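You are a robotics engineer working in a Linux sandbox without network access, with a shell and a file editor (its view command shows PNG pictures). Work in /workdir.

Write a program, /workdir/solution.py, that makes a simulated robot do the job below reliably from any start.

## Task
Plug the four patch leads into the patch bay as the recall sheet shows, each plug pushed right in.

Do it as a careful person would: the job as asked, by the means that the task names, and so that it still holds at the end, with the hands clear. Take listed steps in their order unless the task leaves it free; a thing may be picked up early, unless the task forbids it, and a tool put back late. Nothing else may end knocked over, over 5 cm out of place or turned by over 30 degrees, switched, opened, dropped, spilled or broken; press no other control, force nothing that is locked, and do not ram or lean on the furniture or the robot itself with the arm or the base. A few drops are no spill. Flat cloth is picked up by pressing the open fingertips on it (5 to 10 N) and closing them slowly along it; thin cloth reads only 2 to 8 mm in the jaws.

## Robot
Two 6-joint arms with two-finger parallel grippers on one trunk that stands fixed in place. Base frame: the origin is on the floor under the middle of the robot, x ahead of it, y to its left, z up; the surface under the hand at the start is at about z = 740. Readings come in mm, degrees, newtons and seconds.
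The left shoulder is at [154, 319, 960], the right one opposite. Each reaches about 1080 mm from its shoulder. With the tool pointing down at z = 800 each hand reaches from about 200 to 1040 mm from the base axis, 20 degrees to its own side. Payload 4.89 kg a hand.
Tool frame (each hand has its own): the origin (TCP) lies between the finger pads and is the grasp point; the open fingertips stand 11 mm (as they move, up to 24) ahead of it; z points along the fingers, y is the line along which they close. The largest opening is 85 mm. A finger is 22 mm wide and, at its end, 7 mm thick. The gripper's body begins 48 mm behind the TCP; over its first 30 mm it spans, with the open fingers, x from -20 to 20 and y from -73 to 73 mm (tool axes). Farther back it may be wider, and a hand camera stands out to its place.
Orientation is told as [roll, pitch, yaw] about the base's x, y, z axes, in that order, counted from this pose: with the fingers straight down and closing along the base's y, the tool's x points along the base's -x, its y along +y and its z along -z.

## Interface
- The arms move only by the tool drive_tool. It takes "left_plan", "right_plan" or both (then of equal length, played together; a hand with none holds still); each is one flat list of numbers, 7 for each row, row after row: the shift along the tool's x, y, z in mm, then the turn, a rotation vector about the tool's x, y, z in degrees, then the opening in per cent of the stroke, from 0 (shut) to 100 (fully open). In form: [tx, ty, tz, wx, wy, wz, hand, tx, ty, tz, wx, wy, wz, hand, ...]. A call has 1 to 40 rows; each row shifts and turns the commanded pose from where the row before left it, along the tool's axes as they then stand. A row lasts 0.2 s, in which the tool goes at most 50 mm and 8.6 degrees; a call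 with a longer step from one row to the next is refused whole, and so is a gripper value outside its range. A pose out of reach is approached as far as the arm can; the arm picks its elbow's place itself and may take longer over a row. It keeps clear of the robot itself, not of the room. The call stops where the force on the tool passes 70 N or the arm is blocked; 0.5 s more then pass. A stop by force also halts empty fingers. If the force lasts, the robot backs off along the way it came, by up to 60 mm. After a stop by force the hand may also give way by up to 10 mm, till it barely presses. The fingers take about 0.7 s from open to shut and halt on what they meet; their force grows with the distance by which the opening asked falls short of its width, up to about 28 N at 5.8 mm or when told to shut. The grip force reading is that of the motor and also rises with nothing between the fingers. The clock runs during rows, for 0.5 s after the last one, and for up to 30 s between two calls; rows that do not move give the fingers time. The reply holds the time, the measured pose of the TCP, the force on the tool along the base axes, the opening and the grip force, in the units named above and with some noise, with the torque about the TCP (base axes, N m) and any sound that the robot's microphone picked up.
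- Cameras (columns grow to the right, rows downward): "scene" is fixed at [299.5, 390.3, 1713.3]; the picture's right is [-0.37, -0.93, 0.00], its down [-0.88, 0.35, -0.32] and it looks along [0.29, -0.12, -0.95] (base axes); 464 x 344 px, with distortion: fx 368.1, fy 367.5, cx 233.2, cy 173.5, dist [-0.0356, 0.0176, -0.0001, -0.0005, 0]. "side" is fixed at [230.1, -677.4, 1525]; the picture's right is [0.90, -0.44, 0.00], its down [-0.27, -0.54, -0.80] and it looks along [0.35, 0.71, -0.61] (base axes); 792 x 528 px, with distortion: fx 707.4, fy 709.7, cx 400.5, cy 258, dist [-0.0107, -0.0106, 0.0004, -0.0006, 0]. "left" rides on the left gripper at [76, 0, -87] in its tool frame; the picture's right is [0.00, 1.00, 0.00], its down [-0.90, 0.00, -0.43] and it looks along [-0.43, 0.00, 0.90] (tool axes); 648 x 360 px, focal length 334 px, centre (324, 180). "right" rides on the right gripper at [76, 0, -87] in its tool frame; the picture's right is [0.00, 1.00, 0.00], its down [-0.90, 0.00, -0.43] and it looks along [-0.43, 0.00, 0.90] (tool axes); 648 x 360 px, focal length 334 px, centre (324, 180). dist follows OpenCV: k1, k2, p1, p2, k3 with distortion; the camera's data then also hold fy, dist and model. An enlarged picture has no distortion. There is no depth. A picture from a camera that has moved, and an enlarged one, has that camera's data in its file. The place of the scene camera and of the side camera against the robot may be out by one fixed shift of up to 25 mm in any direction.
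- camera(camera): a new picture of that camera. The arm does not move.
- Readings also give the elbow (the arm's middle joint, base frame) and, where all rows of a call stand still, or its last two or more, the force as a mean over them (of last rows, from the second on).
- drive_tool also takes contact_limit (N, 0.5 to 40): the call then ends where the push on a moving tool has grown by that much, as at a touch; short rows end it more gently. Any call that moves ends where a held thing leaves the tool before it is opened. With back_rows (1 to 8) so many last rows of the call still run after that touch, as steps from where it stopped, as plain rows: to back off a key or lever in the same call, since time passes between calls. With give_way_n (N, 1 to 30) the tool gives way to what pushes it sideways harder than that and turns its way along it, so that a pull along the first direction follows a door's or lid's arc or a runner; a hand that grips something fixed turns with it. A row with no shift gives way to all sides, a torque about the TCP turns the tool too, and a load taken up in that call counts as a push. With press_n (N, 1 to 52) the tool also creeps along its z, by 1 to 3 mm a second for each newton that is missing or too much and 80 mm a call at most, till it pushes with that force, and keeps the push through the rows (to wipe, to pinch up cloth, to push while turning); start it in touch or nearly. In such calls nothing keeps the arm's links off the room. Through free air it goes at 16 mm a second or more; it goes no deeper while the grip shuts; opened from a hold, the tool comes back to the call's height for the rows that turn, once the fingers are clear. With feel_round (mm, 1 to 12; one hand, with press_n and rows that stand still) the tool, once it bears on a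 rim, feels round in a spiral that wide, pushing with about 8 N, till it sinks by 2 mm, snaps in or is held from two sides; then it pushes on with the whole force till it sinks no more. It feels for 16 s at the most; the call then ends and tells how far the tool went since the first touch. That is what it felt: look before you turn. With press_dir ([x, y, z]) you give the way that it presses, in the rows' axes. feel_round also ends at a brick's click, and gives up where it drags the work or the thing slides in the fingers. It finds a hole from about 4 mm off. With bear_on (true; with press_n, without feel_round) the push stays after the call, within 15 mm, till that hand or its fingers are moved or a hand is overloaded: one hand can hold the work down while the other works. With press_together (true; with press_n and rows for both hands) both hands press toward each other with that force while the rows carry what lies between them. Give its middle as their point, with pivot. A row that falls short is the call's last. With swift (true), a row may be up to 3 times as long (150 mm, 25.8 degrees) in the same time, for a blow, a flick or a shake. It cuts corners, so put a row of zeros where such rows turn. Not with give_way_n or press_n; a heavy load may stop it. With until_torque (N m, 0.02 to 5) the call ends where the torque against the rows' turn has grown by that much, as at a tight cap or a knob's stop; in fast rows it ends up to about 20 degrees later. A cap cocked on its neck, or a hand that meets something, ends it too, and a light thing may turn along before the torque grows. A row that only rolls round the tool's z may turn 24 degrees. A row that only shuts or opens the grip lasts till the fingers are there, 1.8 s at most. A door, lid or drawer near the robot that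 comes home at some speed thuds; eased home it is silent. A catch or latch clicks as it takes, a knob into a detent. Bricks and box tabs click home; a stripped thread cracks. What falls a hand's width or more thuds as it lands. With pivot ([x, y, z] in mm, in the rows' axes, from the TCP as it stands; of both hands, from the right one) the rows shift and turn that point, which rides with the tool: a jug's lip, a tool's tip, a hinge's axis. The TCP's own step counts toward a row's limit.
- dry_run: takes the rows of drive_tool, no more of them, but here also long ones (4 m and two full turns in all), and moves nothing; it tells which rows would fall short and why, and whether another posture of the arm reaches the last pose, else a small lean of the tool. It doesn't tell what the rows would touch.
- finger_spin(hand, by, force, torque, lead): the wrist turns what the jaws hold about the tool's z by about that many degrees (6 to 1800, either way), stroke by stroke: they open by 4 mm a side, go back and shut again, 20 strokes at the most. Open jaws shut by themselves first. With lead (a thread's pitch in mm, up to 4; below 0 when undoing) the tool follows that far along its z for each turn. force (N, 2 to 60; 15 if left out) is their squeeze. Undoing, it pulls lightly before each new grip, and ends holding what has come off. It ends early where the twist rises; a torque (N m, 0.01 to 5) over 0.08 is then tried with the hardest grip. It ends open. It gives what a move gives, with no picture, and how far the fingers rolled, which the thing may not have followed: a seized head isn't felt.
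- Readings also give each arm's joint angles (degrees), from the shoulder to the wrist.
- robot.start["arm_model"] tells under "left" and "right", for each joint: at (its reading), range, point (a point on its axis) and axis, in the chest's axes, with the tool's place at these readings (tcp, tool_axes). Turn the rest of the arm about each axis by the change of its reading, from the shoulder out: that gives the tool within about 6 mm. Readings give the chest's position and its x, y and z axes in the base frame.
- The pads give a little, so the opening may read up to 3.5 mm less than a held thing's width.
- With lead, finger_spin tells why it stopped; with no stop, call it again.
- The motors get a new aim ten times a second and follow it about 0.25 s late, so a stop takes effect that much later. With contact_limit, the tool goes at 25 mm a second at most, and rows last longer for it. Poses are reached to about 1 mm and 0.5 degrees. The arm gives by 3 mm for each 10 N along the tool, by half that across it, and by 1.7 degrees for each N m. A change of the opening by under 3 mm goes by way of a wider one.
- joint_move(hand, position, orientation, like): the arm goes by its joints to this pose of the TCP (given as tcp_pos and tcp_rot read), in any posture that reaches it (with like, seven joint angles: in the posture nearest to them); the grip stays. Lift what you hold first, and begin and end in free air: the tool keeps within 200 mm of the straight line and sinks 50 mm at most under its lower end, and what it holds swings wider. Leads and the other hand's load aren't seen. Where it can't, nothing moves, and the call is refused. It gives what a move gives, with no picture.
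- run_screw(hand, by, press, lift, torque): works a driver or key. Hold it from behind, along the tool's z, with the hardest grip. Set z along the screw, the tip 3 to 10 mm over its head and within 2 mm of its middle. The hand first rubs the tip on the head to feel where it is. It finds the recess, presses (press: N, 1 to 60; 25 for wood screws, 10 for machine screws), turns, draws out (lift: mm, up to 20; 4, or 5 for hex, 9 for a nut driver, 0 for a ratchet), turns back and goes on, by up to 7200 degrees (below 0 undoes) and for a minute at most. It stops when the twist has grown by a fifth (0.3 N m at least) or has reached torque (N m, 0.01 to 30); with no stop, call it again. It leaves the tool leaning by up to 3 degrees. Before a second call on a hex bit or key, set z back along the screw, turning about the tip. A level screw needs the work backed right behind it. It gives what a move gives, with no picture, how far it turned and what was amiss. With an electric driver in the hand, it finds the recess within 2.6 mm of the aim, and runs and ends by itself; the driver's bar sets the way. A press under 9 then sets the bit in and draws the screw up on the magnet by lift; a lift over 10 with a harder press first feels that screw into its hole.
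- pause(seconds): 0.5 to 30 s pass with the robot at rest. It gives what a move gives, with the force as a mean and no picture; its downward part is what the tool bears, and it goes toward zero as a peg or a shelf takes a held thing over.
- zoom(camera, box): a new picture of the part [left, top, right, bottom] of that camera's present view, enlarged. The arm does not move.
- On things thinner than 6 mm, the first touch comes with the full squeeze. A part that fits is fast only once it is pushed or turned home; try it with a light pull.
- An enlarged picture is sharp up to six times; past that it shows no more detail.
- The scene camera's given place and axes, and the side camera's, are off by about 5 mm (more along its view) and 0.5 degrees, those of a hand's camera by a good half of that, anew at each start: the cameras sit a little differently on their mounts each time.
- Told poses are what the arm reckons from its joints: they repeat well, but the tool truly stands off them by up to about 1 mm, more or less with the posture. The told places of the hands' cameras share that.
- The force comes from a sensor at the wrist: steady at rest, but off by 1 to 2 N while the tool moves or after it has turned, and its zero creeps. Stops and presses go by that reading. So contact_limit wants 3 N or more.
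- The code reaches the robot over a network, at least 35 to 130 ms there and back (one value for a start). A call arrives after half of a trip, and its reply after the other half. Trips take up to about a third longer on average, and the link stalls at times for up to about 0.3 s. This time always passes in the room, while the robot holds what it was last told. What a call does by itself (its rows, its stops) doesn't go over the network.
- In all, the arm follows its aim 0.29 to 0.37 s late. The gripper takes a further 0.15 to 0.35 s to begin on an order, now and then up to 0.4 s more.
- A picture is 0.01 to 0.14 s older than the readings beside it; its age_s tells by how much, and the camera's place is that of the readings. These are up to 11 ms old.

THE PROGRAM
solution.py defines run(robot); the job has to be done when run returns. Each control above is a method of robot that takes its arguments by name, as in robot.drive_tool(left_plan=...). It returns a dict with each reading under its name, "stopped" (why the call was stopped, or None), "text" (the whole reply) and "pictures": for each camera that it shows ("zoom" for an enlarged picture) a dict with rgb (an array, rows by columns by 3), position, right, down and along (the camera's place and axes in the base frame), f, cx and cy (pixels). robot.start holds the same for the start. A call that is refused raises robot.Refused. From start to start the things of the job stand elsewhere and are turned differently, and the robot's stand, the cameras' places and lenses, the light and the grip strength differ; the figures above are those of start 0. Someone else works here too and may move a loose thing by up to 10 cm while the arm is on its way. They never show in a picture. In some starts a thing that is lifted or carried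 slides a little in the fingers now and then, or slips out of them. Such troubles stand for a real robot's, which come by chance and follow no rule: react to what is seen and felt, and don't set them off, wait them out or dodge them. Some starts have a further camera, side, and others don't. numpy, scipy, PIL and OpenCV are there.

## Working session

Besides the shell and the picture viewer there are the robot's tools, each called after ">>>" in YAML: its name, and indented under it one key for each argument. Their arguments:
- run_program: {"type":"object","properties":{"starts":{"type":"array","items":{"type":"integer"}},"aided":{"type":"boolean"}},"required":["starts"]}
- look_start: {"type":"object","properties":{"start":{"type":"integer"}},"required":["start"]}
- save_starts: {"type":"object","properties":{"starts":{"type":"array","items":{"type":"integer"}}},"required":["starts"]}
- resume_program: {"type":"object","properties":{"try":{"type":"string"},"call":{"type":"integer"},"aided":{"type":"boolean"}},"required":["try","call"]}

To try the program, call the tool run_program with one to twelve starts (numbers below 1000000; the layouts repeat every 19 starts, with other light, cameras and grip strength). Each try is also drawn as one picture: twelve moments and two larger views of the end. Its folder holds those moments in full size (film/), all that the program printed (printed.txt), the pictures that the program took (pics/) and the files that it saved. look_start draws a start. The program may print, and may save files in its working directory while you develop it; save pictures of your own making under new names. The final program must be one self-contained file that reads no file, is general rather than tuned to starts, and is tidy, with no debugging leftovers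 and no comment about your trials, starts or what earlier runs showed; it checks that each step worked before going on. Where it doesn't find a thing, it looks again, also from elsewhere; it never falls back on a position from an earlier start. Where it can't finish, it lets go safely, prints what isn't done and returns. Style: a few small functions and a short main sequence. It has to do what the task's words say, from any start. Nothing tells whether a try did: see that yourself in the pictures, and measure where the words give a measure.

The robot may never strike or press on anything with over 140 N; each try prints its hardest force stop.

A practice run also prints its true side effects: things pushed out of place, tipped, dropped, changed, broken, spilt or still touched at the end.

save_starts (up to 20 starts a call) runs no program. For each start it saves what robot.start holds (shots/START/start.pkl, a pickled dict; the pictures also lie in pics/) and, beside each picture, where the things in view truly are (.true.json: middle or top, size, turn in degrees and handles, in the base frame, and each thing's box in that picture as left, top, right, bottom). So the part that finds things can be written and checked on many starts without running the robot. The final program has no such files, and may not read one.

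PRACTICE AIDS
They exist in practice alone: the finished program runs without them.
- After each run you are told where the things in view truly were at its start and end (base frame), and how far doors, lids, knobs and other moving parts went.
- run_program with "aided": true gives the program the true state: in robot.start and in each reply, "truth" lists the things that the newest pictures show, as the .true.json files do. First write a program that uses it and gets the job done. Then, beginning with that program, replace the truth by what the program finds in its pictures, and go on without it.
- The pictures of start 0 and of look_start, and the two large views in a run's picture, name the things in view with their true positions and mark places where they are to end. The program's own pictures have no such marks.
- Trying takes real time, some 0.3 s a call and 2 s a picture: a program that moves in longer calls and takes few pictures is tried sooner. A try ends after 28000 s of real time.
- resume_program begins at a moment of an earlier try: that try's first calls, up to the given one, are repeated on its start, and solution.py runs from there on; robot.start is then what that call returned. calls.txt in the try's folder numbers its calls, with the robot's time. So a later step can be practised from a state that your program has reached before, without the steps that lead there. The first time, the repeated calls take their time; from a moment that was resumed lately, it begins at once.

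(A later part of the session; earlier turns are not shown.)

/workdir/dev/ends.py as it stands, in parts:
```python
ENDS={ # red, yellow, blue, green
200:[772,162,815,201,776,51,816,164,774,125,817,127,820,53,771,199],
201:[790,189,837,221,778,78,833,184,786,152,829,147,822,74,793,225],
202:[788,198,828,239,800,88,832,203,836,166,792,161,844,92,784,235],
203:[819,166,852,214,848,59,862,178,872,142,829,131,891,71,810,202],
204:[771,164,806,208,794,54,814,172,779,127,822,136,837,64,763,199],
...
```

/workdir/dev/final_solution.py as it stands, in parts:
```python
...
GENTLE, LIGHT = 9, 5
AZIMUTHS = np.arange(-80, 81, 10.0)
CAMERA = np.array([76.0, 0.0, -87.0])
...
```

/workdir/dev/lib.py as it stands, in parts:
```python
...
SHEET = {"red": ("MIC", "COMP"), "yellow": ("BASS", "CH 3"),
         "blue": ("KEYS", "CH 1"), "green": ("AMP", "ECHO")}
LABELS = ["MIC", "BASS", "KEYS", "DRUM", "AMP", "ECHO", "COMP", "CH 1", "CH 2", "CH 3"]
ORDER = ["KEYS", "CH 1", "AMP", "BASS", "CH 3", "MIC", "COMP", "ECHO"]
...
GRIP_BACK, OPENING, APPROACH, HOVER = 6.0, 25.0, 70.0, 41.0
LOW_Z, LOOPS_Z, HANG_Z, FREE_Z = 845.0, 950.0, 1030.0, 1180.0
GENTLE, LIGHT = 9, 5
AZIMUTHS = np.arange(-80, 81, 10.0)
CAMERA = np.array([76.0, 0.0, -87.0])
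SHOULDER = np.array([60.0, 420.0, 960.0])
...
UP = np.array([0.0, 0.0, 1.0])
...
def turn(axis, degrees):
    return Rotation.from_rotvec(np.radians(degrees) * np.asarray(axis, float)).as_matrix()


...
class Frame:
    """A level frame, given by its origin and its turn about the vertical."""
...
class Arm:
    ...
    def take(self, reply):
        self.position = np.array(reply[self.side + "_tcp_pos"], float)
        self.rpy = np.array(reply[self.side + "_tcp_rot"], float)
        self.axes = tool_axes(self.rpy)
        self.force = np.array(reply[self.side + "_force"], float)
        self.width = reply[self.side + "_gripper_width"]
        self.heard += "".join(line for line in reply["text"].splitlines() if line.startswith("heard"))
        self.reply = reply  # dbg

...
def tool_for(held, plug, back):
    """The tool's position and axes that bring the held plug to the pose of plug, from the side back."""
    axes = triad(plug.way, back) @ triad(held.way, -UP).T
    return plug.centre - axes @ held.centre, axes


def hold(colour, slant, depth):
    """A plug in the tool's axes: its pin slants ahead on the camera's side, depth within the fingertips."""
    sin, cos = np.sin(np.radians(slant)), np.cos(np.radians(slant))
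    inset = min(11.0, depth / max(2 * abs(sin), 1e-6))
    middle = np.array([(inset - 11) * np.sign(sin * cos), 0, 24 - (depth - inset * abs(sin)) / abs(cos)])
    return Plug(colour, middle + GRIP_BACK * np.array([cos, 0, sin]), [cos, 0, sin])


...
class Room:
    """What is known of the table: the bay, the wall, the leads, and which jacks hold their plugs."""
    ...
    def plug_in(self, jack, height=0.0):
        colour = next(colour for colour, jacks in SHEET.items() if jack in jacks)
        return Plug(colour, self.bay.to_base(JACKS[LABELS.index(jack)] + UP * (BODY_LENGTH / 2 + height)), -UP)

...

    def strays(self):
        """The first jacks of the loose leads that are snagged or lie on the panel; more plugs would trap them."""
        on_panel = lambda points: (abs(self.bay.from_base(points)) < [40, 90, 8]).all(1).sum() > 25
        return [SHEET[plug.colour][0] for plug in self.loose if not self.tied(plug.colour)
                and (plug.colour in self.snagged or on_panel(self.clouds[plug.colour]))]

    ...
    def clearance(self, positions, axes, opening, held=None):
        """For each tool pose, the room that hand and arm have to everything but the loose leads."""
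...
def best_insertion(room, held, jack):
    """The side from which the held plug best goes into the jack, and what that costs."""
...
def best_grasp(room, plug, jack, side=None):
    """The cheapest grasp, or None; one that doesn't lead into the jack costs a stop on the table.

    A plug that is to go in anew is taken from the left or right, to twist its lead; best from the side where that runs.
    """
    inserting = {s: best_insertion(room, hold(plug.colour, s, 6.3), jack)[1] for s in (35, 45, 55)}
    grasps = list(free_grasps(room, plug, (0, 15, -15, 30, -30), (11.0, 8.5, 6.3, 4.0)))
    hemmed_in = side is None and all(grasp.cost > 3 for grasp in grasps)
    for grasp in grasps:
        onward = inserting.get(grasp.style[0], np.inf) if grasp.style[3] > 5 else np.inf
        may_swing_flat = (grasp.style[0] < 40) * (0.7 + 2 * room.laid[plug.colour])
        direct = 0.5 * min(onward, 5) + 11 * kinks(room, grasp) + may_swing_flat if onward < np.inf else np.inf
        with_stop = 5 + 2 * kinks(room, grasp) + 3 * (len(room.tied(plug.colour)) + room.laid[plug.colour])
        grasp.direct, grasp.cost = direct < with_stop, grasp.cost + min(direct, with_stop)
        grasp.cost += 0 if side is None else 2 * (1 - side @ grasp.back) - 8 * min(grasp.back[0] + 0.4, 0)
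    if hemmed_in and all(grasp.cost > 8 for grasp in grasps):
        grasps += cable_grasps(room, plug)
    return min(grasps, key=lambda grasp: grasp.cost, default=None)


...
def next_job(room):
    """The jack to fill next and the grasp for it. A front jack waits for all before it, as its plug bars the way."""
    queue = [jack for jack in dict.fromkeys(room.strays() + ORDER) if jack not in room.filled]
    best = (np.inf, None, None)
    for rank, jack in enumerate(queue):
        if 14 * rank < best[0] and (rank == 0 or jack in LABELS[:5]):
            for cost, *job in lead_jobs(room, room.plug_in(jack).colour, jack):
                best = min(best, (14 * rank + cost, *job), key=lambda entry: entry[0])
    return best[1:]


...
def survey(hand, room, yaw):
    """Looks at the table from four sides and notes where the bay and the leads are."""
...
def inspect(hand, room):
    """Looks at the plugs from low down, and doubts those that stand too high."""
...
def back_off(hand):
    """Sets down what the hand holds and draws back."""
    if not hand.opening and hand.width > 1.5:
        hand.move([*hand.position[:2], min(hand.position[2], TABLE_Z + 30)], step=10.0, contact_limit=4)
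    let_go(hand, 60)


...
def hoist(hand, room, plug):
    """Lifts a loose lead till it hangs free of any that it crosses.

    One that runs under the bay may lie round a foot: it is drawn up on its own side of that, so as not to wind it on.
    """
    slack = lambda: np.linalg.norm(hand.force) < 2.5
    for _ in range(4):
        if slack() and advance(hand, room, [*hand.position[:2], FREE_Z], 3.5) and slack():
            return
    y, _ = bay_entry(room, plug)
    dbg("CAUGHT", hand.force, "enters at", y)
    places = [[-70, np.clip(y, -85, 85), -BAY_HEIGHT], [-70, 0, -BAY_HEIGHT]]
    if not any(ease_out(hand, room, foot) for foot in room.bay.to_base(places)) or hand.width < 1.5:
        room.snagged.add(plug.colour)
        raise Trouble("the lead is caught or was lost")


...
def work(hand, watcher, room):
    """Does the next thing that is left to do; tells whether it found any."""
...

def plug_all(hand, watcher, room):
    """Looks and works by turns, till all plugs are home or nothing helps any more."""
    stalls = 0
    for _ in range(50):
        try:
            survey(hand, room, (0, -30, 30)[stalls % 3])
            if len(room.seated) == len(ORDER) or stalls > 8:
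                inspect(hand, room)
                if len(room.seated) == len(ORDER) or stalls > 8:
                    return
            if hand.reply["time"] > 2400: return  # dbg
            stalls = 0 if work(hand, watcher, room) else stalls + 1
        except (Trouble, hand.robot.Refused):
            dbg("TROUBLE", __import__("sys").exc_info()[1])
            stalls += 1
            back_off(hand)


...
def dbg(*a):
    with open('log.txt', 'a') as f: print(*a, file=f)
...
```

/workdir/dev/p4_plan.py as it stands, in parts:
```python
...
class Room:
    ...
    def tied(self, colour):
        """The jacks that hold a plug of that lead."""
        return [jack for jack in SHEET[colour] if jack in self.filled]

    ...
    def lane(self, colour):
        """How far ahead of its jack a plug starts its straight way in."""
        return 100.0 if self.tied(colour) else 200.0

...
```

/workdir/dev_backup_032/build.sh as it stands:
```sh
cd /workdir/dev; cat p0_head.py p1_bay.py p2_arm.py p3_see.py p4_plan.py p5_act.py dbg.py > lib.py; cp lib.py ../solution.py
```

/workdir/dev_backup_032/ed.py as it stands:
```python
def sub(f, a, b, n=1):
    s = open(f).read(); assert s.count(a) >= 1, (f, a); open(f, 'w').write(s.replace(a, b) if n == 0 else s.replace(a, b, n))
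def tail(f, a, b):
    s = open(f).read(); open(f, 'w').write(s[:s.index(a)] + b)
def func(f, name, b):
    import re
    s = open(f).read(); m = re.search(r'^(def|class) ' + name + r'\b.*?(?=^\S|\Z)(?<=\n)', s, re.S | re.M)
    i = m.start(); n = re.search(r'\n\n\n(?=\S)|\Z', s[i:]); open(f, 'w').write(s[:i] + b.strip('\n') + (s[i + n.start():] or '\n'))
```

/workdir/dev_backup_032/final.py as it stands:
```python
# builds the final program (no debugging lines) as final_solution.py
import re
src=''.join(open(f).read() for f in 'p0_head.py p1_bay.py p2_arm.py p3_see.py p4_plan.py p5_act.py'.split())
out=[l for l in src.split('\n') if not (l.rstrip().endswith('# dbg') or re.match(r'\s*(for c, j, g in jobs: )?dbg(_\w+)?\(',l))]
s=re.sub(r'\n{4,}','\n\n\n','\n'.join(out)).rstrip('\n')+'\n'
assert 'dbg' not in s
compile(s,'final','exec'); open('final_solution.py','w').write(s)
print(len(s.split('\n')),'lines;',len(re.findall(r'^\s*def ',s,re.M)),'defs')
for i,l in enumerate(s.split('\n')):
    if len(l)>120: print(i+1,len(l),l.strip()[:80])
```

>>> resume_program:
  try: "033_start216"
  call: 113
  aided: false

```text
start 216: the program ran to its end; ended at 1607 s after 395 calls; force stops 0; side effects: none; picture: runs/034_start216/film.png
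truly, at the start (base frame, mm): red patch lead middle [794.0, 392.0, 745.0]; red plug middle [694.0, 335.0, 747.0], turned -35.0 degrees; red plug middle [678.0, 381.0, 747.0], turned -76.0 degrees; yellow patch lead middle [973.0, 524.0, 744.0]; yellow plug middle [877.0, 460.0, 747.0], turned -104.0 degrees; yellow plug middle [859.0, 505.0, 747.0], turned 130.0 degrees; blue patch lead middle [753.0, 336.0, 748.0]; blue plug middle [786.0, 229.0, 747.0], turned 24.0 degrees; blue plug middle [748.0, 228.0, 749.0], turned 9.0 degrees; green patch lead middle [658.0, 169.0, 744.0]; green plug middle [701.0, 62.0, 747.0], turned -38.0 degrees; green plug middle [653.0, 54.0, 747.0], turned -38.0 degrees; thumb nut middle [675.0, -50.0, 747.0], turned 90.0 degrees; knob middle [675.0, -105.0, 748.0], turned -90.0 degrees; slider cap middle [740.0, -50.0, 747.0], turned -90.0 degrees; thumb nut middle [675.0, -160.0, 747.0], turned 90.0 degrees
truly, at the end (base frame, mm): red patch lead middle [930.0, 250.0, 834.0]; red plug middle [901.0, 295.0, 817.0], turned 109.0 degrees; red plug middle [929.0, 290.0, 796.0], turned 162.0 degrees; yellow patch lead middle [708.0, 235.0, 749.0]; yellow plug middle [708.0, 105.0, 749.0], turned 146.0 degrees; yellow plug middle [808.0, 323.0, 747.0], turned -164.0 degrees; blue patch lead middle [892.0, 206.0, 894.0]; blue plug middle [884.0, 216.0, 796.0], turned 26.0 degrees; blue plug middle [928.0, 216.0, 796.0], turned -172.0 degrees; green patch lead middle [935.0, 185.0, 819.0]; green plug middle [928.0, 141.0, 796.0], turned 0.0 degrees; green plug middle [807.0, 159.0, 762.0], turned -42.0 degrees; envelope module middle [870.0, -135.0, 763.0], turned -90.0 degrees; knob middle [740.0, -160.0, 748.0], turned -90.0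 degrees; thumb nut middle [740.0, -105.0, 747.0], turned 90.0 degrees; synth case middle [870.0, -315.0, 770.0], turned -90.0 degrees
Not done: no plug is home in BASS, CH 3, COMP, ECHO
```

```bash
cd /workdir; cp dev/final_032.py solution.py; grep -E "^(JOB|CAUGHT|TROUBLE|lay|SURVEY|pressed|BAY|SLIP|insert)" runs/034_start216/log.txt | sed 's/  */ /g' | cut -c1-150; cd dev; cat sv2.py | head -20
```

```text
SURVEY wall 628 kit 24 ['KEYS'] [] r98 r97 y91 y91 b99 g100 g100 missing 0
JOB MIC <red [745.2 356. 747. ] [64. 77. -0.] q0.98> (45, 0, 8, 14.0) False True 15.5
TROUBLE the plug didn't come up with the fingers
SURVEY wall 628 kit 24 ['KEYS'] [] r89 r89 y95 y93 b98 g100 g100 missing 0
JOB MIC <red [744.5 355.5 747. ] [64. 77. -0.] q0.89> (45, 0, -25, 14.0) False True 23.5
TROUBLE the plug didn't come up with the fingers
SURVEY wall 628 kit 24 ['KEYS'] [] r99 r99 y94 y88 b99 missing 2
JOB MIC <red [726. 364.4 747. ] [24. 97. 0.] q0.99> (45, 0, -25, 14.0) False True 31.5
TROUBLE the plug didn't come up with the fingers
SURVEY wall 628 kit 24 ['KEYS'] [] r90 r88 y89 y89 b100 g100 g100 missing 0
JOB AMP <green [700. 71.7 747. ] [ 15. -99. 0.] q1.00> (45, 0, 0, 6.3) True False 0.8
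insert AMP back [-1. 0. -0.] 0.0
pressed [-1.1 -0. -1.7] True
SURVEY wall 628 kit 24 ['AMP', 'KEYS'] [] r99 r98 y91 y89 b99 g100 missing 0
JOB BASS <yellow [871.8 509.1 747. ] [-94. -34. -0.] q0.89> (-30, 0, -8, 4.0) False False 7.2
lay down at <yellow [701.5 165.9 747. ] [ 0. -100. 0.] q1.00>
SURVEY wall 628 kit 24 ['AMP', 'KEYS'] [] r93 r89 y99 y93 b99 g100 missing 0
JOB MIC <red [745.3 356. 747. ] [64. 77. -0.] q0.93> (210, 0, 8, 4.0) False False 24.0
lay down at <red [721.5 115.9 747. ] [ 0. -100. 0.] q1.00>
SURVEY wall 628 kit 24 ['AMP', 'KEYS'] [] r100 r100 y98 y95 b99 g100 missing 0
JOB MIC <red [735.2 131.6 751.3] [ 63. -75. -19.] q1.00> (45, 0, 0, 11.0) True False -0.7
insert MIC back [-1. 0. -0.] 0.0
pressed [-1.2 0.1 -0.1] True
SURVEY wall 628 kit 24 ['AMP', 'KEYS', 'MIC'] [] r100 y98 y96 b99 g100 missing 0
JOB CH 1 <blue [790.7 288.5 747. ] [-26. 97. -0.] q0.99> (35, -15, 0, 6.3) True False 4.0
insert CH 1 back [-1. 0. -0.] 0.7107406975488438
pressed [-0.5 0.1 -1.7] True
SURVEY wall 628 kit 24 ['AMP', 'CH 1', 'KEYS', 'MIC'] [] r98 y98 y92 g100 missing 0
JOB BASS <yellow [695.1 183.2 747. ] [ 13. -99. 0.] q0.98> (45, 0, 0, 6.3) False False 8.8
lay down at <yellow [701.5 115.9 747. ] [ 0. -100. 0.] q1.00>
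SURVEY wall 628 kit 24 ['AMP', 'CH 1', 'KEYS', 'MIC'] [] r100 y99 y99 g100 missing 0
JOB BASS <yellow [623.3 202.3 747. ] [-100. 0. -0.] q0.99> (35, 0, 0, 6.3) False False 12.1
lay down at <yellow [701.5 115.9 747. ] [ 0. -100. 0.] q1.00>
SURVEY wall 628 kit 24 ['AMP', 'CH 1', 'KEYS', 'MIC'] [] r100 y98 y97 g100 missing 0
JOB BASS <yellow [703.5 114.6 747. ] [ 2. -100. -0.] q0.98> (45, 0, 0, 6.3) False False 14.9
lay down at <yellow [701.5 115.9 747. ] [ 0. -100. 0.] q1.00>
SURVEY wall 628 kit 24 ['AMP', 'CH 1', 'KEYS', 'MIC'] [] r100 y99 y96 g100 missing 0
JOB BASS <yellow [702.5 115.6 747. ] [ 1. -100. -0.] q0.99> (210, 0, 0, 6.3) False False 18.2
lay down at <yellow [701.5 115.9 747. ] [ 0. -100. 0.] q1.00>
SURVEY wall 628 kit 24 ['AMP', 'CH 1', 'KEYS', 'MIC'] [] r100 y98 y95 g99 missing 0
JOB BASS <yellow [702.5 116.8 747. ] [ -0. -100. -0.] q0.98> (155, 0, 0, 6.3) False False 21.4
lay down at <yellow [701.5 115.9 747. ] [ 0. -100. 0.] q1.00>
SURVEY wall 628 kit 24 ['AMP', 'CH 1', 'KEYS', 'MIC'] [] r100 y99 y96 g100 missing 0
JOB BASS <yellow [703. 115.4 747. ] [ -3. -100. -0.] q0.99> (45, -30, 0, 6.3) False False 24.8
lay down at <yellow [701.5 115.9 747. ] [ 0. -100. 0.] q1.00>
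SURVEY wall 628 kit 24 ['AMP', 'CH 1', 'KEYS', 'MIC'] [] r100 y97 y97 g99 missing 0
JOB BASS <yellow [700.1 112.2 747. ] [ 9. -100. -0.] q0.97> (45, 30, 0, 6.3) False False 28.1
lay down at <yellow [701.5 115.9 747. ] [ 0. -100. 0.] q1.00>
SURVEY wall 628 kit 24 ['AMP', 'CH 1', 'KEYS', 'MIC'] [] r99 y98 y97 g100 missing 0
# montage of survey views over several runs: sv2.py cols scale RUN:view:k,k,k ...
from surv import *
import sys
ims=[]
for a in sys.argv[3:]:
    d,v,ks=a.split(':'); R,bay,white,S=surveys('../runs/'+d)
    for k in ks.split(','):
        n=S[int(k)][int(v)]; im=cv2.imread(R[n-1]['file'])[:270,130:520].copy(); cv2.putText(im,f"{d[4:]} s{k} p{n}",(5,15),0,0.5,(0,255,255),1); ims.append(im)
montage(ims,int(sys.argv[1]),float(sys.argv[2]))
```

```bash
cd /workdir/dev; cat > t44.py <<'E'
from lib import *
import lib; lib.dbg=lambda *a:None
for o,yaw in (([906.5,216,790],0),([742,167,790],-3),([795,126,790],2),([711,175,790],6),([759,252,790],-17),([850,137,790],15)):
    out=[]
    for filled,jack in (({'KEYS','CH 1','AMP'},'BASS'),({'KEYS','CH 1','AMP','MIC'},'BASS'),({'KEYS','MIC'},'BASS'),({'KEYS','CH 1','AMP','MIC','BASS','CH 3'},'COMP'),({'MIC'},'KEYS'),({'BASS'},'KEYS')):
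        room=Room(Frame(o,yaw)); room.filled=filled; room.clouds={c:np.zeros((0,3)) for c in SHEET}
        out.append(f"{jack}|{len(filled)}{'M' if 'MIC' in filled else ''}:"+'/'.join('%.1f'%best_insertion(room,hold(room.plug_in(jack).colour,s,6.3),jack)[1] for s in (35,45,55)))
    print(o,yaw,*out)
E
python t44.py; cd ..; for d in runs/02[6-9]_*; do [ -f $d/log.txt ] && echo $d $(grep -E "^insert" $d/log.txt | sed 's/insert //; s/ back.*//; s/ //' | uniq | tr '\n' ' '); done | grep -v "KEYS CH1 AMP BASS CH3 MIC COMP ECHO$"
```

```text
[906.5, 216, 790] 0 BASS|3:inf/inf/0.4 BASS|4M:inf/inf/inf BASS|2M:0.0/0.1/0.4 COMP|6M:0.0/0.1/0.1 KEYS|1M:0.0/0.0/0.0 KEYS|1:0.0/0.1/0.1
[742, 167, 790] -3 BASS|3:inf/inf/0.7 BASS|4M:inf/inf/inf BASS|2M:0.0/0.1/0.4 COMP|6M:0.0/0.1/0.1 KEYS|1M:0.0/0.0/0.0 KEYS|1:0.0/0.1/0.1
[795, 126, 790] 2 BASS|3:inf/inf/0.7 BASS|4M:inf/inf/inf BASS|2M:0.0/0.1/0.4 COMP|6M:0.0/0.1/0.1 KEYS|1M:0.0/0.0/0.0 KEYS|1:0.0/0.1/0.1
[711, 175, 790] 6 BASS|3:inf/inf/inf BASS|4M:inf/inf/inf BASS|2M:0.0/0.1/0.4 COMP|6M:0.0/0.1/0.1 KEYS|1M:0.0/0.0/0.0 KEYS|1:0.0/0.1/0.1
[759, 252, 790] -17 BASS|3:inf/inf/0.7 BASS|4M:inf/inf/inf BASS|2M:0.6/0.1/0.4 COMP|6M:0.0/0.1/0.1 KEYS|1M:0.2/0.1/0.0 KEYS|1:0.2/0.1/0.1
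[850, 137, 790] 15 BASS|3:0.4/0.4/0.4 BASS|4M:inf/inf/inf BASS|2M:0.0/0.1/0.4 COMP|6M:0.0/0.1/0.1 KEYS|1M:0.0/0.0/0.0 KEYS|1:0.0/0.1/0.1
runs/026_start25 KEYS CH1 AMP BASS MIC CH3 COMP ECHO
runs/026_start43
runs/026_start45 KEYS CH1 BASS MIC AMP BASS CH3 MIC
runs/026_start54 KEYS AMP KEYS CH1 BASS CH3 MIC COMP ECHO
runs/028_start59 KEYS CH1 AMP BASS CH1 CH3 MIC COMP ECHO
runs/028_start63 KEYS CH1 AMP BASS CH3 BASS CH3
runs/028_start64 KEYS CH1 AMP BASS CH3 MIC COMP CH1
runs/028_start90 KEYS CH1 KEYS CH1 AMP BASS CH3
runs/029_start62 KEYS CH1 AMP BASS CH3 MIC
```

```bash
cd /workdir/dev; grep -h "^insert BASS" ../runs/029_*/log.txt | sed 's/  */ /g'; grep -h -m1 "^SURVEY" ../runs/029_*/log.txt | cut -c1-26 | tr '\n' ';'; cat > t45.py <<'E'
from lib import *
import lib; lib.dbg=lambda *a:None
np.set_printoptions(precision=1,suppress=True,linewidth=200)
for filled in ({'KEYS','CH 1','AMP'},{'KEYS','CH 1','AMP','MIC'}):
  for wall in (616,628,680):
    room=Room(Frame([906.5,216,790],0)); room.filled=filled; room.wall=wall
    for s in (45,55):
        held=hold('yellow',s,6.3)
        backs = np.array([-turn(UP, room.bay.yaw + a)[:, 0] for a in AZIMUTHS])
        P,A = map(np.array, zip(*[tool_for(held, room.plug_in('BASS'), b) for b in backs])); gap=np.inf
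        for up, out in [(0, 0), (20, 0), (25, 25), (60, 60)] + [(HOVER, d) for d in (0, 25, 50, 200)]:
            gap=np.minimum(gap,room.clearance(P+UP*up+backs*out,A,OPENING,held if up==HOVER else None))
        print(len(filled),wall,s,gap.round(1))
E
python t45.py
```

```text
insert BASS back [-0.9 0.5 -0. ] 0.45751338763964927
insert BASS back [-0.9 0.5 -0. ] 0.504476561906492
insert BASS back [-0.7 0.7 -0. ] 0.6796918624950741
insert BASS back [-0.8 0.5 -0. ] 1.2080503063655361
insert BASS back [-0.8 0.5 -0. ] 1.1587761398147631
insert BASS back [-0.9 0.5 -0. ] 0.8985367773797496
insert BASS back [-0.8 0.5 -0. ] 0.47423745264073663
insert BASS back [-0.9 0.5 -0. ] 0.36
insert BASS back [-0.9 0.5 -0. ] 1.3599999999999999
insert BASS back [-0.9 0.5 -0. ] 2.36
insert BASS back [-0.9 0.5 -0. ] 3.36
insert BASS back [-0.9 0.5 -0. ] 3.36
insert BASS back [-0.9 0.5 -0. ] 0.47172765428391933
insert BASS back [-0.8 0.6 -0. ] 0.953153296282294
insert BASS back [-0.7 0.7 -0. ] 0.6484831133853595
insert BASS back [-0.9 0.5 -0. ] 0.3708066411744759
insert BASS back [-0.8 0.6 -0. ] 0.49588799930885497
insert BASS back [-0.8 0.6 -0. ] 0.48
SURVEY wall 628 kit 24 [] ;SURVEY wall 579 kit -49 [];SURVEY wall 678 kit 72 [] ;SURVEY wall 577 kit -51 [];SURVEY wall 579 kit -29 [];SURVEY wall 578 kit -22 [];SURVEY wall 628 kit 5 [] [;SURVEY wall 577 kit -55 [];SURVEY wall 578 kit -38 [];SURVEY wall 679 kit 73 [] ;SURVEY wall 627 kit 24 [] ;SURVEY wall 678 kit 60 [] ;3 616 45 [-171.8 -150.9 -122.1  -87.3  -47.7   -4.1   -0.8   -6.3   -7.7   -3.3   -6.5  -10.   -12.3  -12.9   -7.3   -7.4  -66.2]
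3 616 55 [-143.2 -125.4  -99.9  -68.1  -31.5    6.1    0.8   -4.    -2.9   -3.3   -7.1   -8.   -13.7  -11.8   -8.6   -7.2  -52.6]
3 628 45 [-159.8 -138.9 -110.1  -75.3  -35.7    5.4   -0.8   -6.3   -7.7   -3.3   -6.5  -10.   -12.3  -12.9   -7.3   -7.4  -66.2]
3 628 55 [-131.2 -113.4  -87.9  -56.1  -19.5    6.1    0.8   -4.    -2.9   -3.3   -7.1   -8.   -13.7  -11.8   -8.6   -7.2  -52.6]
3 680 45 [-107.8  -86.9  -58.1  -23.3    5.4    5.4   -0.8   -6.3   -7.7   -3.3   -6.5  -10.   -12.3  -12.9   -7.3   -7.4  -66.2]
3 680 55 [-79.2 -61.4 -35.9  -4.1   6.1   6.1   0.8  -4.   -2.9  -3.3  -7.1  -8.  -13.7 -11.8  -8.6  -7.2 -52.6]
4 616 45 [-171.8 -150.9 -122.1  -87.3  -47.7  -10.    -6.5   -6.3   -7.7   -3.3   -6.5  -10.   -12.3  -12.9   -7.3   -7.4  -66.2]
4 616 55 [-143.2 -125.4  -99.9  -68.1  -31.5   -8.    -7.1   -4.    -2.9   -3.3   -7.1   -8.   -13.7  -11.8   -8.6   -7.2  -52.6]
4 628 45 [-159.8 -138.9 -110.1  -75.3  -35.7  -10.    -6.5   -6.3   -7.7   -3.3   -6.5  -10.   -12.3  -12.9   -7.3   -7.4  -66.2]
4 628 55 [-131.2 -113.4  -87.9  -56.1  -19.5   -8.    -7.1   -4.    -2.9   -3.3   -7.1   -8.   -13.7  -11.8   -8.6   -7.2  -52.6]
4 680 45 [-107.8  -86.9  -58.1  -23.3  -12.3  -10.    -6.5   -6.3   -7.7   -3.3   -6.5  -10.   -12.3  -12.9   -7.3   -7.4  -66.2]
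4 680 55 [-79.2 -61.4 -35.9 -11.8 -13.7  -8.   -7.1  -4.   -2.9  -3.3  -7.1  -8.  -13.7 -11.8  -8.6  -7.2 -52.6]
```

```bash
cd /workdir/dev; cat > e47.py <<'E'
from ed import *
sub('p0_head.py','GENTLE, LIGHT = 9, 5\n','GENTLE, LIGHT = 9, 5\nGIVE_UP_SECONDS = 2700.0\n')
sub('p2_arm.py','''        self.width = reply[self.side + "_gripper_width"]
''','''        self.width, self.time = reply[self.side + "_gripper_width"], reply["time"]
''')
sub('p4_plan.py','''    def strays(self):
''','''    def may_fill(self, jack):
        """A plug in the front row or in MIC bars the way to other jacks, so it waits for all before it."""
        return jack in LABELS[1:5] or self.filled.issuperset(ORDER[:ORDER.index(jack)])

    def strays(self):
''')
sub('p4_plan.py','''if grasp.style[3] > 5 else np.inf''','''if grasp.style[3] > 5 and room.may_fill(jack) else np.inf''')
sub('p4_plan.py','''"""The jack to fill next and the grasp for it. A front jack waits for all before it, as its plug bars the way."""''','''"""The jack to fill next and the grasp for it. Those of the back row that bar no way may go out of turn."""''')
sub('p4_plan.py','(rank == 0 or jack in LABELS[:5])','(rank == 0 or jack in LABELS[1:5])')
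sub('p5_act.py','''    slack = lambda: np.linalg.norm(hand.force) < 2.5
''','''    slack = lambda: np.linalg.norm(hand.force) < 2.5
    room.snagged.discard(plug.colour)
''')
func('p5_act.py','plug_all','''def plug_all(hand, watcher, room):
    """Looks and works by turns, till all plugs are home or nothing helps any more."""
    stalls = 0
    while stalls < 15:
        try:
            survey(hand, room, (0, -30, 30)[stalls % 3])
            giving_up = stalls > 8 or hand.time > GIVE_UP_SECONDS
            if len(room.seated) == len(ORDER) or giving_up:
                inspect(hand, room)
            if len(room.seated) == len(ORDER) or giving_up:
                return
            stalls = 0 if work(hand, watcher, room) else stalls + 1
        except (Trouble, hand.robot.Refused):
            dbg("TROUBLE", __import__("sys").exc_info()[1])
            stalls += 1
            back_off(hand)
''')
E
python e47.py; sh build.sh; python final.py; cp final_032.py ../solution.py; diff final_032.py final_solution.py
cat > t46.py <<'E'
from lib import *
import lib,re; lib.dbg=lambda *a:None
from ends import ENDS
np.set_printoptions(precision=1,suppress=True,linewidth=200)
seen=set()
for n,E in sorted(ENDS.items()):
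    if n%19 in seen: continue
    seen.add(n%19); E=np.array(E,float).reshape(4,2,2); c=E[2].mean(0); g=E[3][np.argsort(E[3][:,1])]
    d=g[1]-g[0]; yaw=np.degrees(np.arctan2(d[1],d[0])-np.arctan2(148,-44))
    wall={205:577,206:677,207:627,209:627,210:677,215:677,217:627}.get(n,577); out=[]
    for az in (AZIMUTHS,np.arange(-80,81,5.0)):
      for s in (45,55):
        room=Room(Frame([*c,790],yaw)); room.filled={'KEYS','CH 1','AMP'}; room.wall=wall; held=hold('yellow',s,6.3)
        backs = np.array([-turn(UP, yaw + a)[:, 0] for a in az])
        P,A = map(np.array, zip(*[tool_for(held, room.plug_in('BASS'), b) for b in backs])); gap=np.inf
        for up, o in [(0, 0), (20, 0), (25, 25), (60, 60)] + [(HOVER, d) for d in (0, 25, 50, 200)]:
            gap=np.minimum(gap,room.clearance(P+UP*up+backs*o,A,OPENING,held if up==HOVER else None))
        out.append(f"{gap.max():5.1f}@{az[gap.argmax()]:.0f}")
    print(n%19,c,round(yaw),*out)
E
python t46.py; (python t35.py 034_start216:5; python t35.py 034_start216:6) | grep -v option | cut -c1-260
```

```text
1257 lines; 117 defs
28a29
> GIVE_UP_SECONDS = 2700.0
209c210
<         self.width = reply[self.side + "_gripper_width"]
---
>         self.width, self.time = reply[self.side + "_gripper_width"], reply["time"]
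615c616
<         self.filled, self.seated, self.doubted = set(), set(), []
---
>         self.filled, self.seated, self.snagged, self.doubted = set(), set(), set(), []
631a633,636
>     def may_fill(self, jack):
>         """A plug in the front row or in MIC bars the way to other jacks, so it waits for all before it."""
>         return jack in LABELS[1:5] or self.filled.issuperset(ORDER[:ORDER.index(jack)])
> 
633c638
<         """The first jacks of the leads that lie on the panel unplugged, where they would get under other plugs."""
---
>         """The first jacks of the loose leads that are snagged or lie on the panel; more plugs would trap them."""
635,636c640,641
<         return [SHEET[plug.colour][0] for plug in self.loose
<                 if not self.tied(plug.colour) and on_panel(self.clouds[plug.colour])]
---
>         return [SHEET[plug.colour][0] for plug in self.loose if not self.tied(plug.colour)
>                 and (plug.colour in self.snagged or on_panel(self.clouds[plug.colour]))]
771c776
<         onward = inserting.get(grasp.style[0], np.inf) if grasp.style[3] > 5 else np.inf
---
>         onward = inserting.get(grasp.style[0], np.inf) if grasp.style[3] > 5 and room.may_fill(jack) else np.inf
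849c854
<     """The jack to fill next and the grasp for it. A front jack waits for all before it, as its plug bars the way."""
---
>     """The jack to fill next and the grasp for it. Those of the back row that bar no way may go out of turn."""
853c858
<         if 14 * rank < best[0] and (rank == 0 or jack in LABELS[:5]):
---
>         if 14 * rank < best[0] and (rank == 0 or jack in LABELS[1:5]):
1079a1085
>     room.snagged.discard(plug.colour)
1085a1092
>         room.snagged.add(plug.colour)
1223c1230
<     for _ in range(50):
---
>     while stalls < 15:
1226c1233,1234
<             if len(room.seated) == len(ORDER):
---
>             giving_up = stalls > 8 or hand.time > GIVE_UP_SECONDS
>             if len(room.seated) == len(ORDER) or giving_up:
1228c1236
<             if len(room.seated) == len(ORDER) or stalls > 8:
---
>             if len(room.seated) == len(ORDER) or giving_up:
10 [795.5 126. ] 2   5.4@-30   6.1@-40   5.4@-35   6.1@-40
11 [807.5 149.5] -6  -0.8@-20   4.9@-30   3.0@-25   4.9@-30
12 [814.  163.5] 6   5.4@-30   6.1@-30   5.4@-35   6.1@-35
13 [850.5 136.5] 15   5.4@-40   6.1@-50   5.4@-45   6.1@-50
14 [800.5 131.5] 12   5.4@-40   6.1@-50   5.4@-45   6.1@-50
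15 [711.5 175.5] 6  -3.3@10   0.4@-40  -3.3@10   0.8@-35
16 [769.  240.5] 2   5.4@-40   6.1@-40   5.4@-40   6.1@-45
17 [705.  215.5] -9   1.1@-30   6.1@-30   1.1@-30   6.1@-30
18 [887. 120.] 3   5.4@-30   6.1@-40   5.4@-35   6.1@-40
0 [718.  197.5] 12   5.2@-50   6.1@-50   5.2@-50   6.1@-50
1 [757.5 232.5] -2   5.4@-40   6.1@-40   5.4@-40   6.1@-45
2 [784.5 121.5] 7   5.4@-40   6.1@-40   5.4@-40   6.1@-45
3 [799. 129.] -3   5.4@-30   6.1@-30   5.4@-30   6.1@-35
4 [819. 151.] -8  -0.8@-20   0.8@-20   2.2@-25   3.5@-25
5 [740. 168.] -3  -3.0@-20   6.1@-30   3.0@-25   6.1@-30
6 [759.  252.5] -17  -0.8@-20   0.8@-20   3.0@-25   3.5@-25
8 [916.5 207. ] 3   5.4@-30   6.1@-30   5.4@-30   6.1@-35
9 [854.  142.5] 8   5.4@-30   6.1@-40   5.4@-35   6.1@-40
Traceback (most recent call last):
  File "/workdir/dev/t35.py", line 5, in <module>
    d,k=a.split(':'); room=state(d,int(k),None); t0=time.time()
                           ~~~~~^^^^^^^^^^^^^^^
  File "/workdir/dev/t15.py", line 5, in state
    R,bay,white,S=surveys('../runs/'+d); ns=S[k]
                  ~~~~~~~^^^^^^^^^^^^^^
  File "/workdir/dev/surv.py", line 13, in surveys
    if l.startswith('calib'): first=ns[-4]
                                    ~~^^^^
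IndexError: list index out of range
Traceback (most recent call last):
  File "/workdir/dev/t35.py", line 5, in <module>
    d,k=a.split(':'); room=state(d,int(k),None); t0=time.time()
                           ~~~~~^^^^^^^^^^^^^^^
  File "/workdir/dev/t15.py", line 5, in state
    R,bay,white,S=surveys('../runs/'+d); ns=S[k]
                  ~~~~~~~^^^^^^^^^^^^^^
  File "/workdir/dev/surv.py", line 13, in surveys
    if l.startswith('calib'): first=ns[-4]
                                    ~~^^^^
IndexError: list index out of range
```

```bash
cd /workdir/dev; cat > t47.py <<'E'
from lib import *
import lib; lib.dbg=lambda *a:None
np.set_printoptions(precision=1,suppress=True,linewidth=200)
for wall in (575,577,579):
  for s in (50,55,58):
    room=Room(Frame([711.5,175.5,790],6)); room.filled={'KEYS','CH 1','AMP'}; room.wall=wall; held=hold('yellow',s,6.3); row=[]
    for a in (-45,-40,-35,-30,-25,-20):
        b=-turn(UP,6+a)[:,0]; P,A=tool_for(held,room.plug_in('BASS'),b); worst=(99,)
        for up,o in [(0,0),(20,0),(25,25),(60,60)]+[(HOVER,d) for d in (0,25,50,200)]:
            g=room.clearance((P+UP*up+b*o)[None],A[None],OPENING,held if up==HOVER else None)[0]; w,sp=room.why
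            k=np.unravel_index(w.argmin(),w.shape)
            worst=min(worst,(round(float(g),1),o,'spare' if sp.min()<w.min() else (['bay','table','wall','kit','sheet']+['plug']*8)[k[0]]))
        row.append(f"{a}:{worst}")
    print(wall,s,*row)
E
python t47.py; for d in ../runs/02[4-9]_*; do n=${d##*start}; if [ $((n%19)) = 15 ] && [ -f $d/log.txt ]; then echo == $d; grep -E "^(JOB BASS|insert BASS)" $d/log.txt | sed 's/  */ /g' | cut -c1-100; grep -m1 SURVEY $d/log.txt | cut -c1-20; fi; done
```

```text
575 50 -45:(-25.3, 200, 'wall') -40:(-7.1, 200, 'wall') -35:(-16.9, 200, 'spare') -30:(-26.2, 200, 'spare') -25:(-29.5, 200, 'spare') -20:(-26.9, 200, 'spare')
575 55 -45:(-20.0, 200, 'wall') -40:(-2.3, 200, 'wall') -35:(1.4, 200, 'spare') -30:(-7.7, 200, 'spare') -25:(-11.4, 200, 'spare') -20:(-9.5, 200, 'spare')
575 58 -45:(-16.4, 200, 'wall') -40:(0.9, 200, 'wall') -35:(6.3, 0, 'bay') -30:(4.5, 200, 'spare') -25:(0.7, 200, 'spare') -20:(1.0, 0, 'plug')
577 50 -45:(-23.3, 200, 'wall') -40:(-5.1, 200, 'wall') -35:(-16.9, 200, 'spare') -30:(-26.2, 200, 'spare') -25:(-29.5, 200, 'spare') -20:(-26.9, 200, 'spare')
577 55 -45:(-18.0, 200, 'wall') -40:(-0.3, 200, 'wall') -35:(1.4, 200, 'spare') -30:(-7.7, 200, 'spare') -25:(-11.4, 200, 'spare') -20:(-9.5, 200, 'spare')
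577 58 -45:(-14.4, 200, 'wall') -40:(2.9, 200, 'wall') -35:(6.3, 0, 'bay') -30:(4.5, 200, 'spare') -25:(0.7, 200, 'spare') -20:(1.0, 0, 'plug')
579 50 -45:(-21.3, 200, 'wall') -40:(-3.1, 200, 'wall') -35:(-16.9, 200, 'spare') -30:(-26.2, 200, 'spare') -25:(-29.5, 200, 'spare') -20:(-26.9, 200, 'spare')
579 55 -45:(-16.0, 200, 'wall') -40:(1.7, 200, 'wall') -35:(1.4, 200, 'spare') -30:(-7.7, 200, 'spare') -25:(-11.4, 200, 'spare') -20:(-9.5, 200, 'spare')
579 58 -45:(-12.4, 200, 'wall') -40:(4.9, 200, 'wall') -35:(6.3, 0, 'bay') -30:(4.5, 200, 'spare') -25:(0.7, 200, 'spare') -20:(1.0, 0, 'plug')
== ../runs/029_start72
JOB BASS <yellow [636.5 470.3 747. ] [-97. -22. -0.] q0.94> (210, 30, 0, 6.3) False False 11.4
JOB BASS <yellow [605.6 219.1 747. ] [58. 81. 0.] q0.97> (55, 0, 0, 6.3) True False 2.6
insert BASS back [-0.8 0.6 -0. ] 0.953153296282294
SURVEY wall 578 kit 
```

```bash
cd /workdir/dev; cat > e48.py <<'E'
from ed import *
sub('p0_head.py','np.arange(-80, 81, 10.0)','np.arange(-80, 81, 5.0)')
sub('p4_plan.py','''        """How far ahead of its jack a plug starts its straight way in."""
        return 100.0 if self.tied(colour) else 200.0''','''        """How far ahead of its jack a plug starts its straight way in; less where the arm would be cramped."""
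        return 100.0 if self.tied(colour) else np.clip(self.home[0] - 520, 150.0, 200.0)''')
E
python e48.py; sh build.sh; python final.py; cp final_solution.py ../solution.py
sed -i 's/(0, 25, 50, 200)/(0, 25, 50, room.lane("yellow"))/; s/for az in (AZIMUTHS,np.arange(-80,81,5.0))/for az in (AZIMUTHS,)/; s/for s in (45,55)/for s in (45,50,55)/' t46.py; python t46.py | tr '\n' ';'; echo
printf '028_start64:1\n029_start72:4\n029_start102:3\n029_start62:6\n029_start83:0\n026_start25:5\n' | xargs -P 6 -L1 python t35.py | grep -- '->' | cut -c1-200; grep -n "dbg\|truth\|open(" ../solution.py
```

```text
1257 lines; 117 defs
10 [795.5 126. ] 2   5.4@-35   5.7@-35   6.1@-40;11 [807.5 149.5] -6   3.0@-25   3.1@-25   4.9@-30;12 [814.  163.5] 6   5.4@-35   5.7@-35   6.1@-35;13 [850.5 136.5] 15   5.4@-45   5.7@-45   6.1@-50;14 [800.5 131.5] 12   5.4@-45   5.7@-45   6.1@-50;15 [711.5 175.5] 6  -3.3@10  -2.4@10   6.1@-35;16 [769.  240.5] 2   5.4@-40   5.7@-45   6.1@-45;17 [705.  215.5] -9   3.9@-30   5.7@-30   6.1@-30;18 [887. 120.] 3   5.4@-35   5.7@-40   6.1@-40;0 [718.  197.5] 12   5.4@-50   5.7@-50   6.1@-50;1 [757.5 232.5] -2   5.4@-40   5.7@-40   6.1@-45;2 [784.5 121.5] 7   5.4@-40   5.7@-45   6.1@-45;3 [799. 129.] -3   5.4@-30   5.7@-30   6.1@-35;4 [819. 151.] -8   2.2@-25   3.1@-25   3.5@-25;5 [740. 168.] -3   3.0@-25   3.1@-25   6.1@-30;6 [759.  252.5] -17   3.0@-25   3.1@-25   3.5@-25;8 [916.5 207. ] 3   5.4@-30   5.7@-35   6.1@-35;9 [854.  142.5] 8   5.4@-35   5.7@-40   6.1@-40;
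029_start62:6 -> MIC (array([572.7, 278. , 766.7]), array([  0. ,  35. , -22.3]), (35, 0, 0, 6.3), array([0., 0., 1.])) 4.2
029_start102:3 -> BASS (array([873.5, 505.9, 769.1]), array([  9.2, -29.7,  15.1]), (-30, 0, -8, 4.0), array([ 0. , -0.1,  1. ])) 4.2
029_start72:4 -> BASS (array([595.7, 205.3, 763.5]), array([   0. ,   55. , -125.8]), (55, 0, 0, 6.3), array([0., 0., 1.])) 3.3
026_start25:5 -> BASS (array([586.6, 320.7, 765.4]), array([   0. ,   45. , -158.2]), (45, 0, 0, 6.3), array([0., 0., 1.])) 2.5
029_start83:0 -> KEYS (array([751.9, 254.6, 765.4]), array([-0. , 45. , 80.3]), (45, 0, 0, 6.3), array([0., 0., 1.])) 1.7
028_start64:1 -> MIC (array([804.6, 213.9, 785.4]), array([ 37.9, -17.3,  -3.5]), (22, 0, -45, 4.0), array([-0.6, -0.5,  0.6])) 7.5
```

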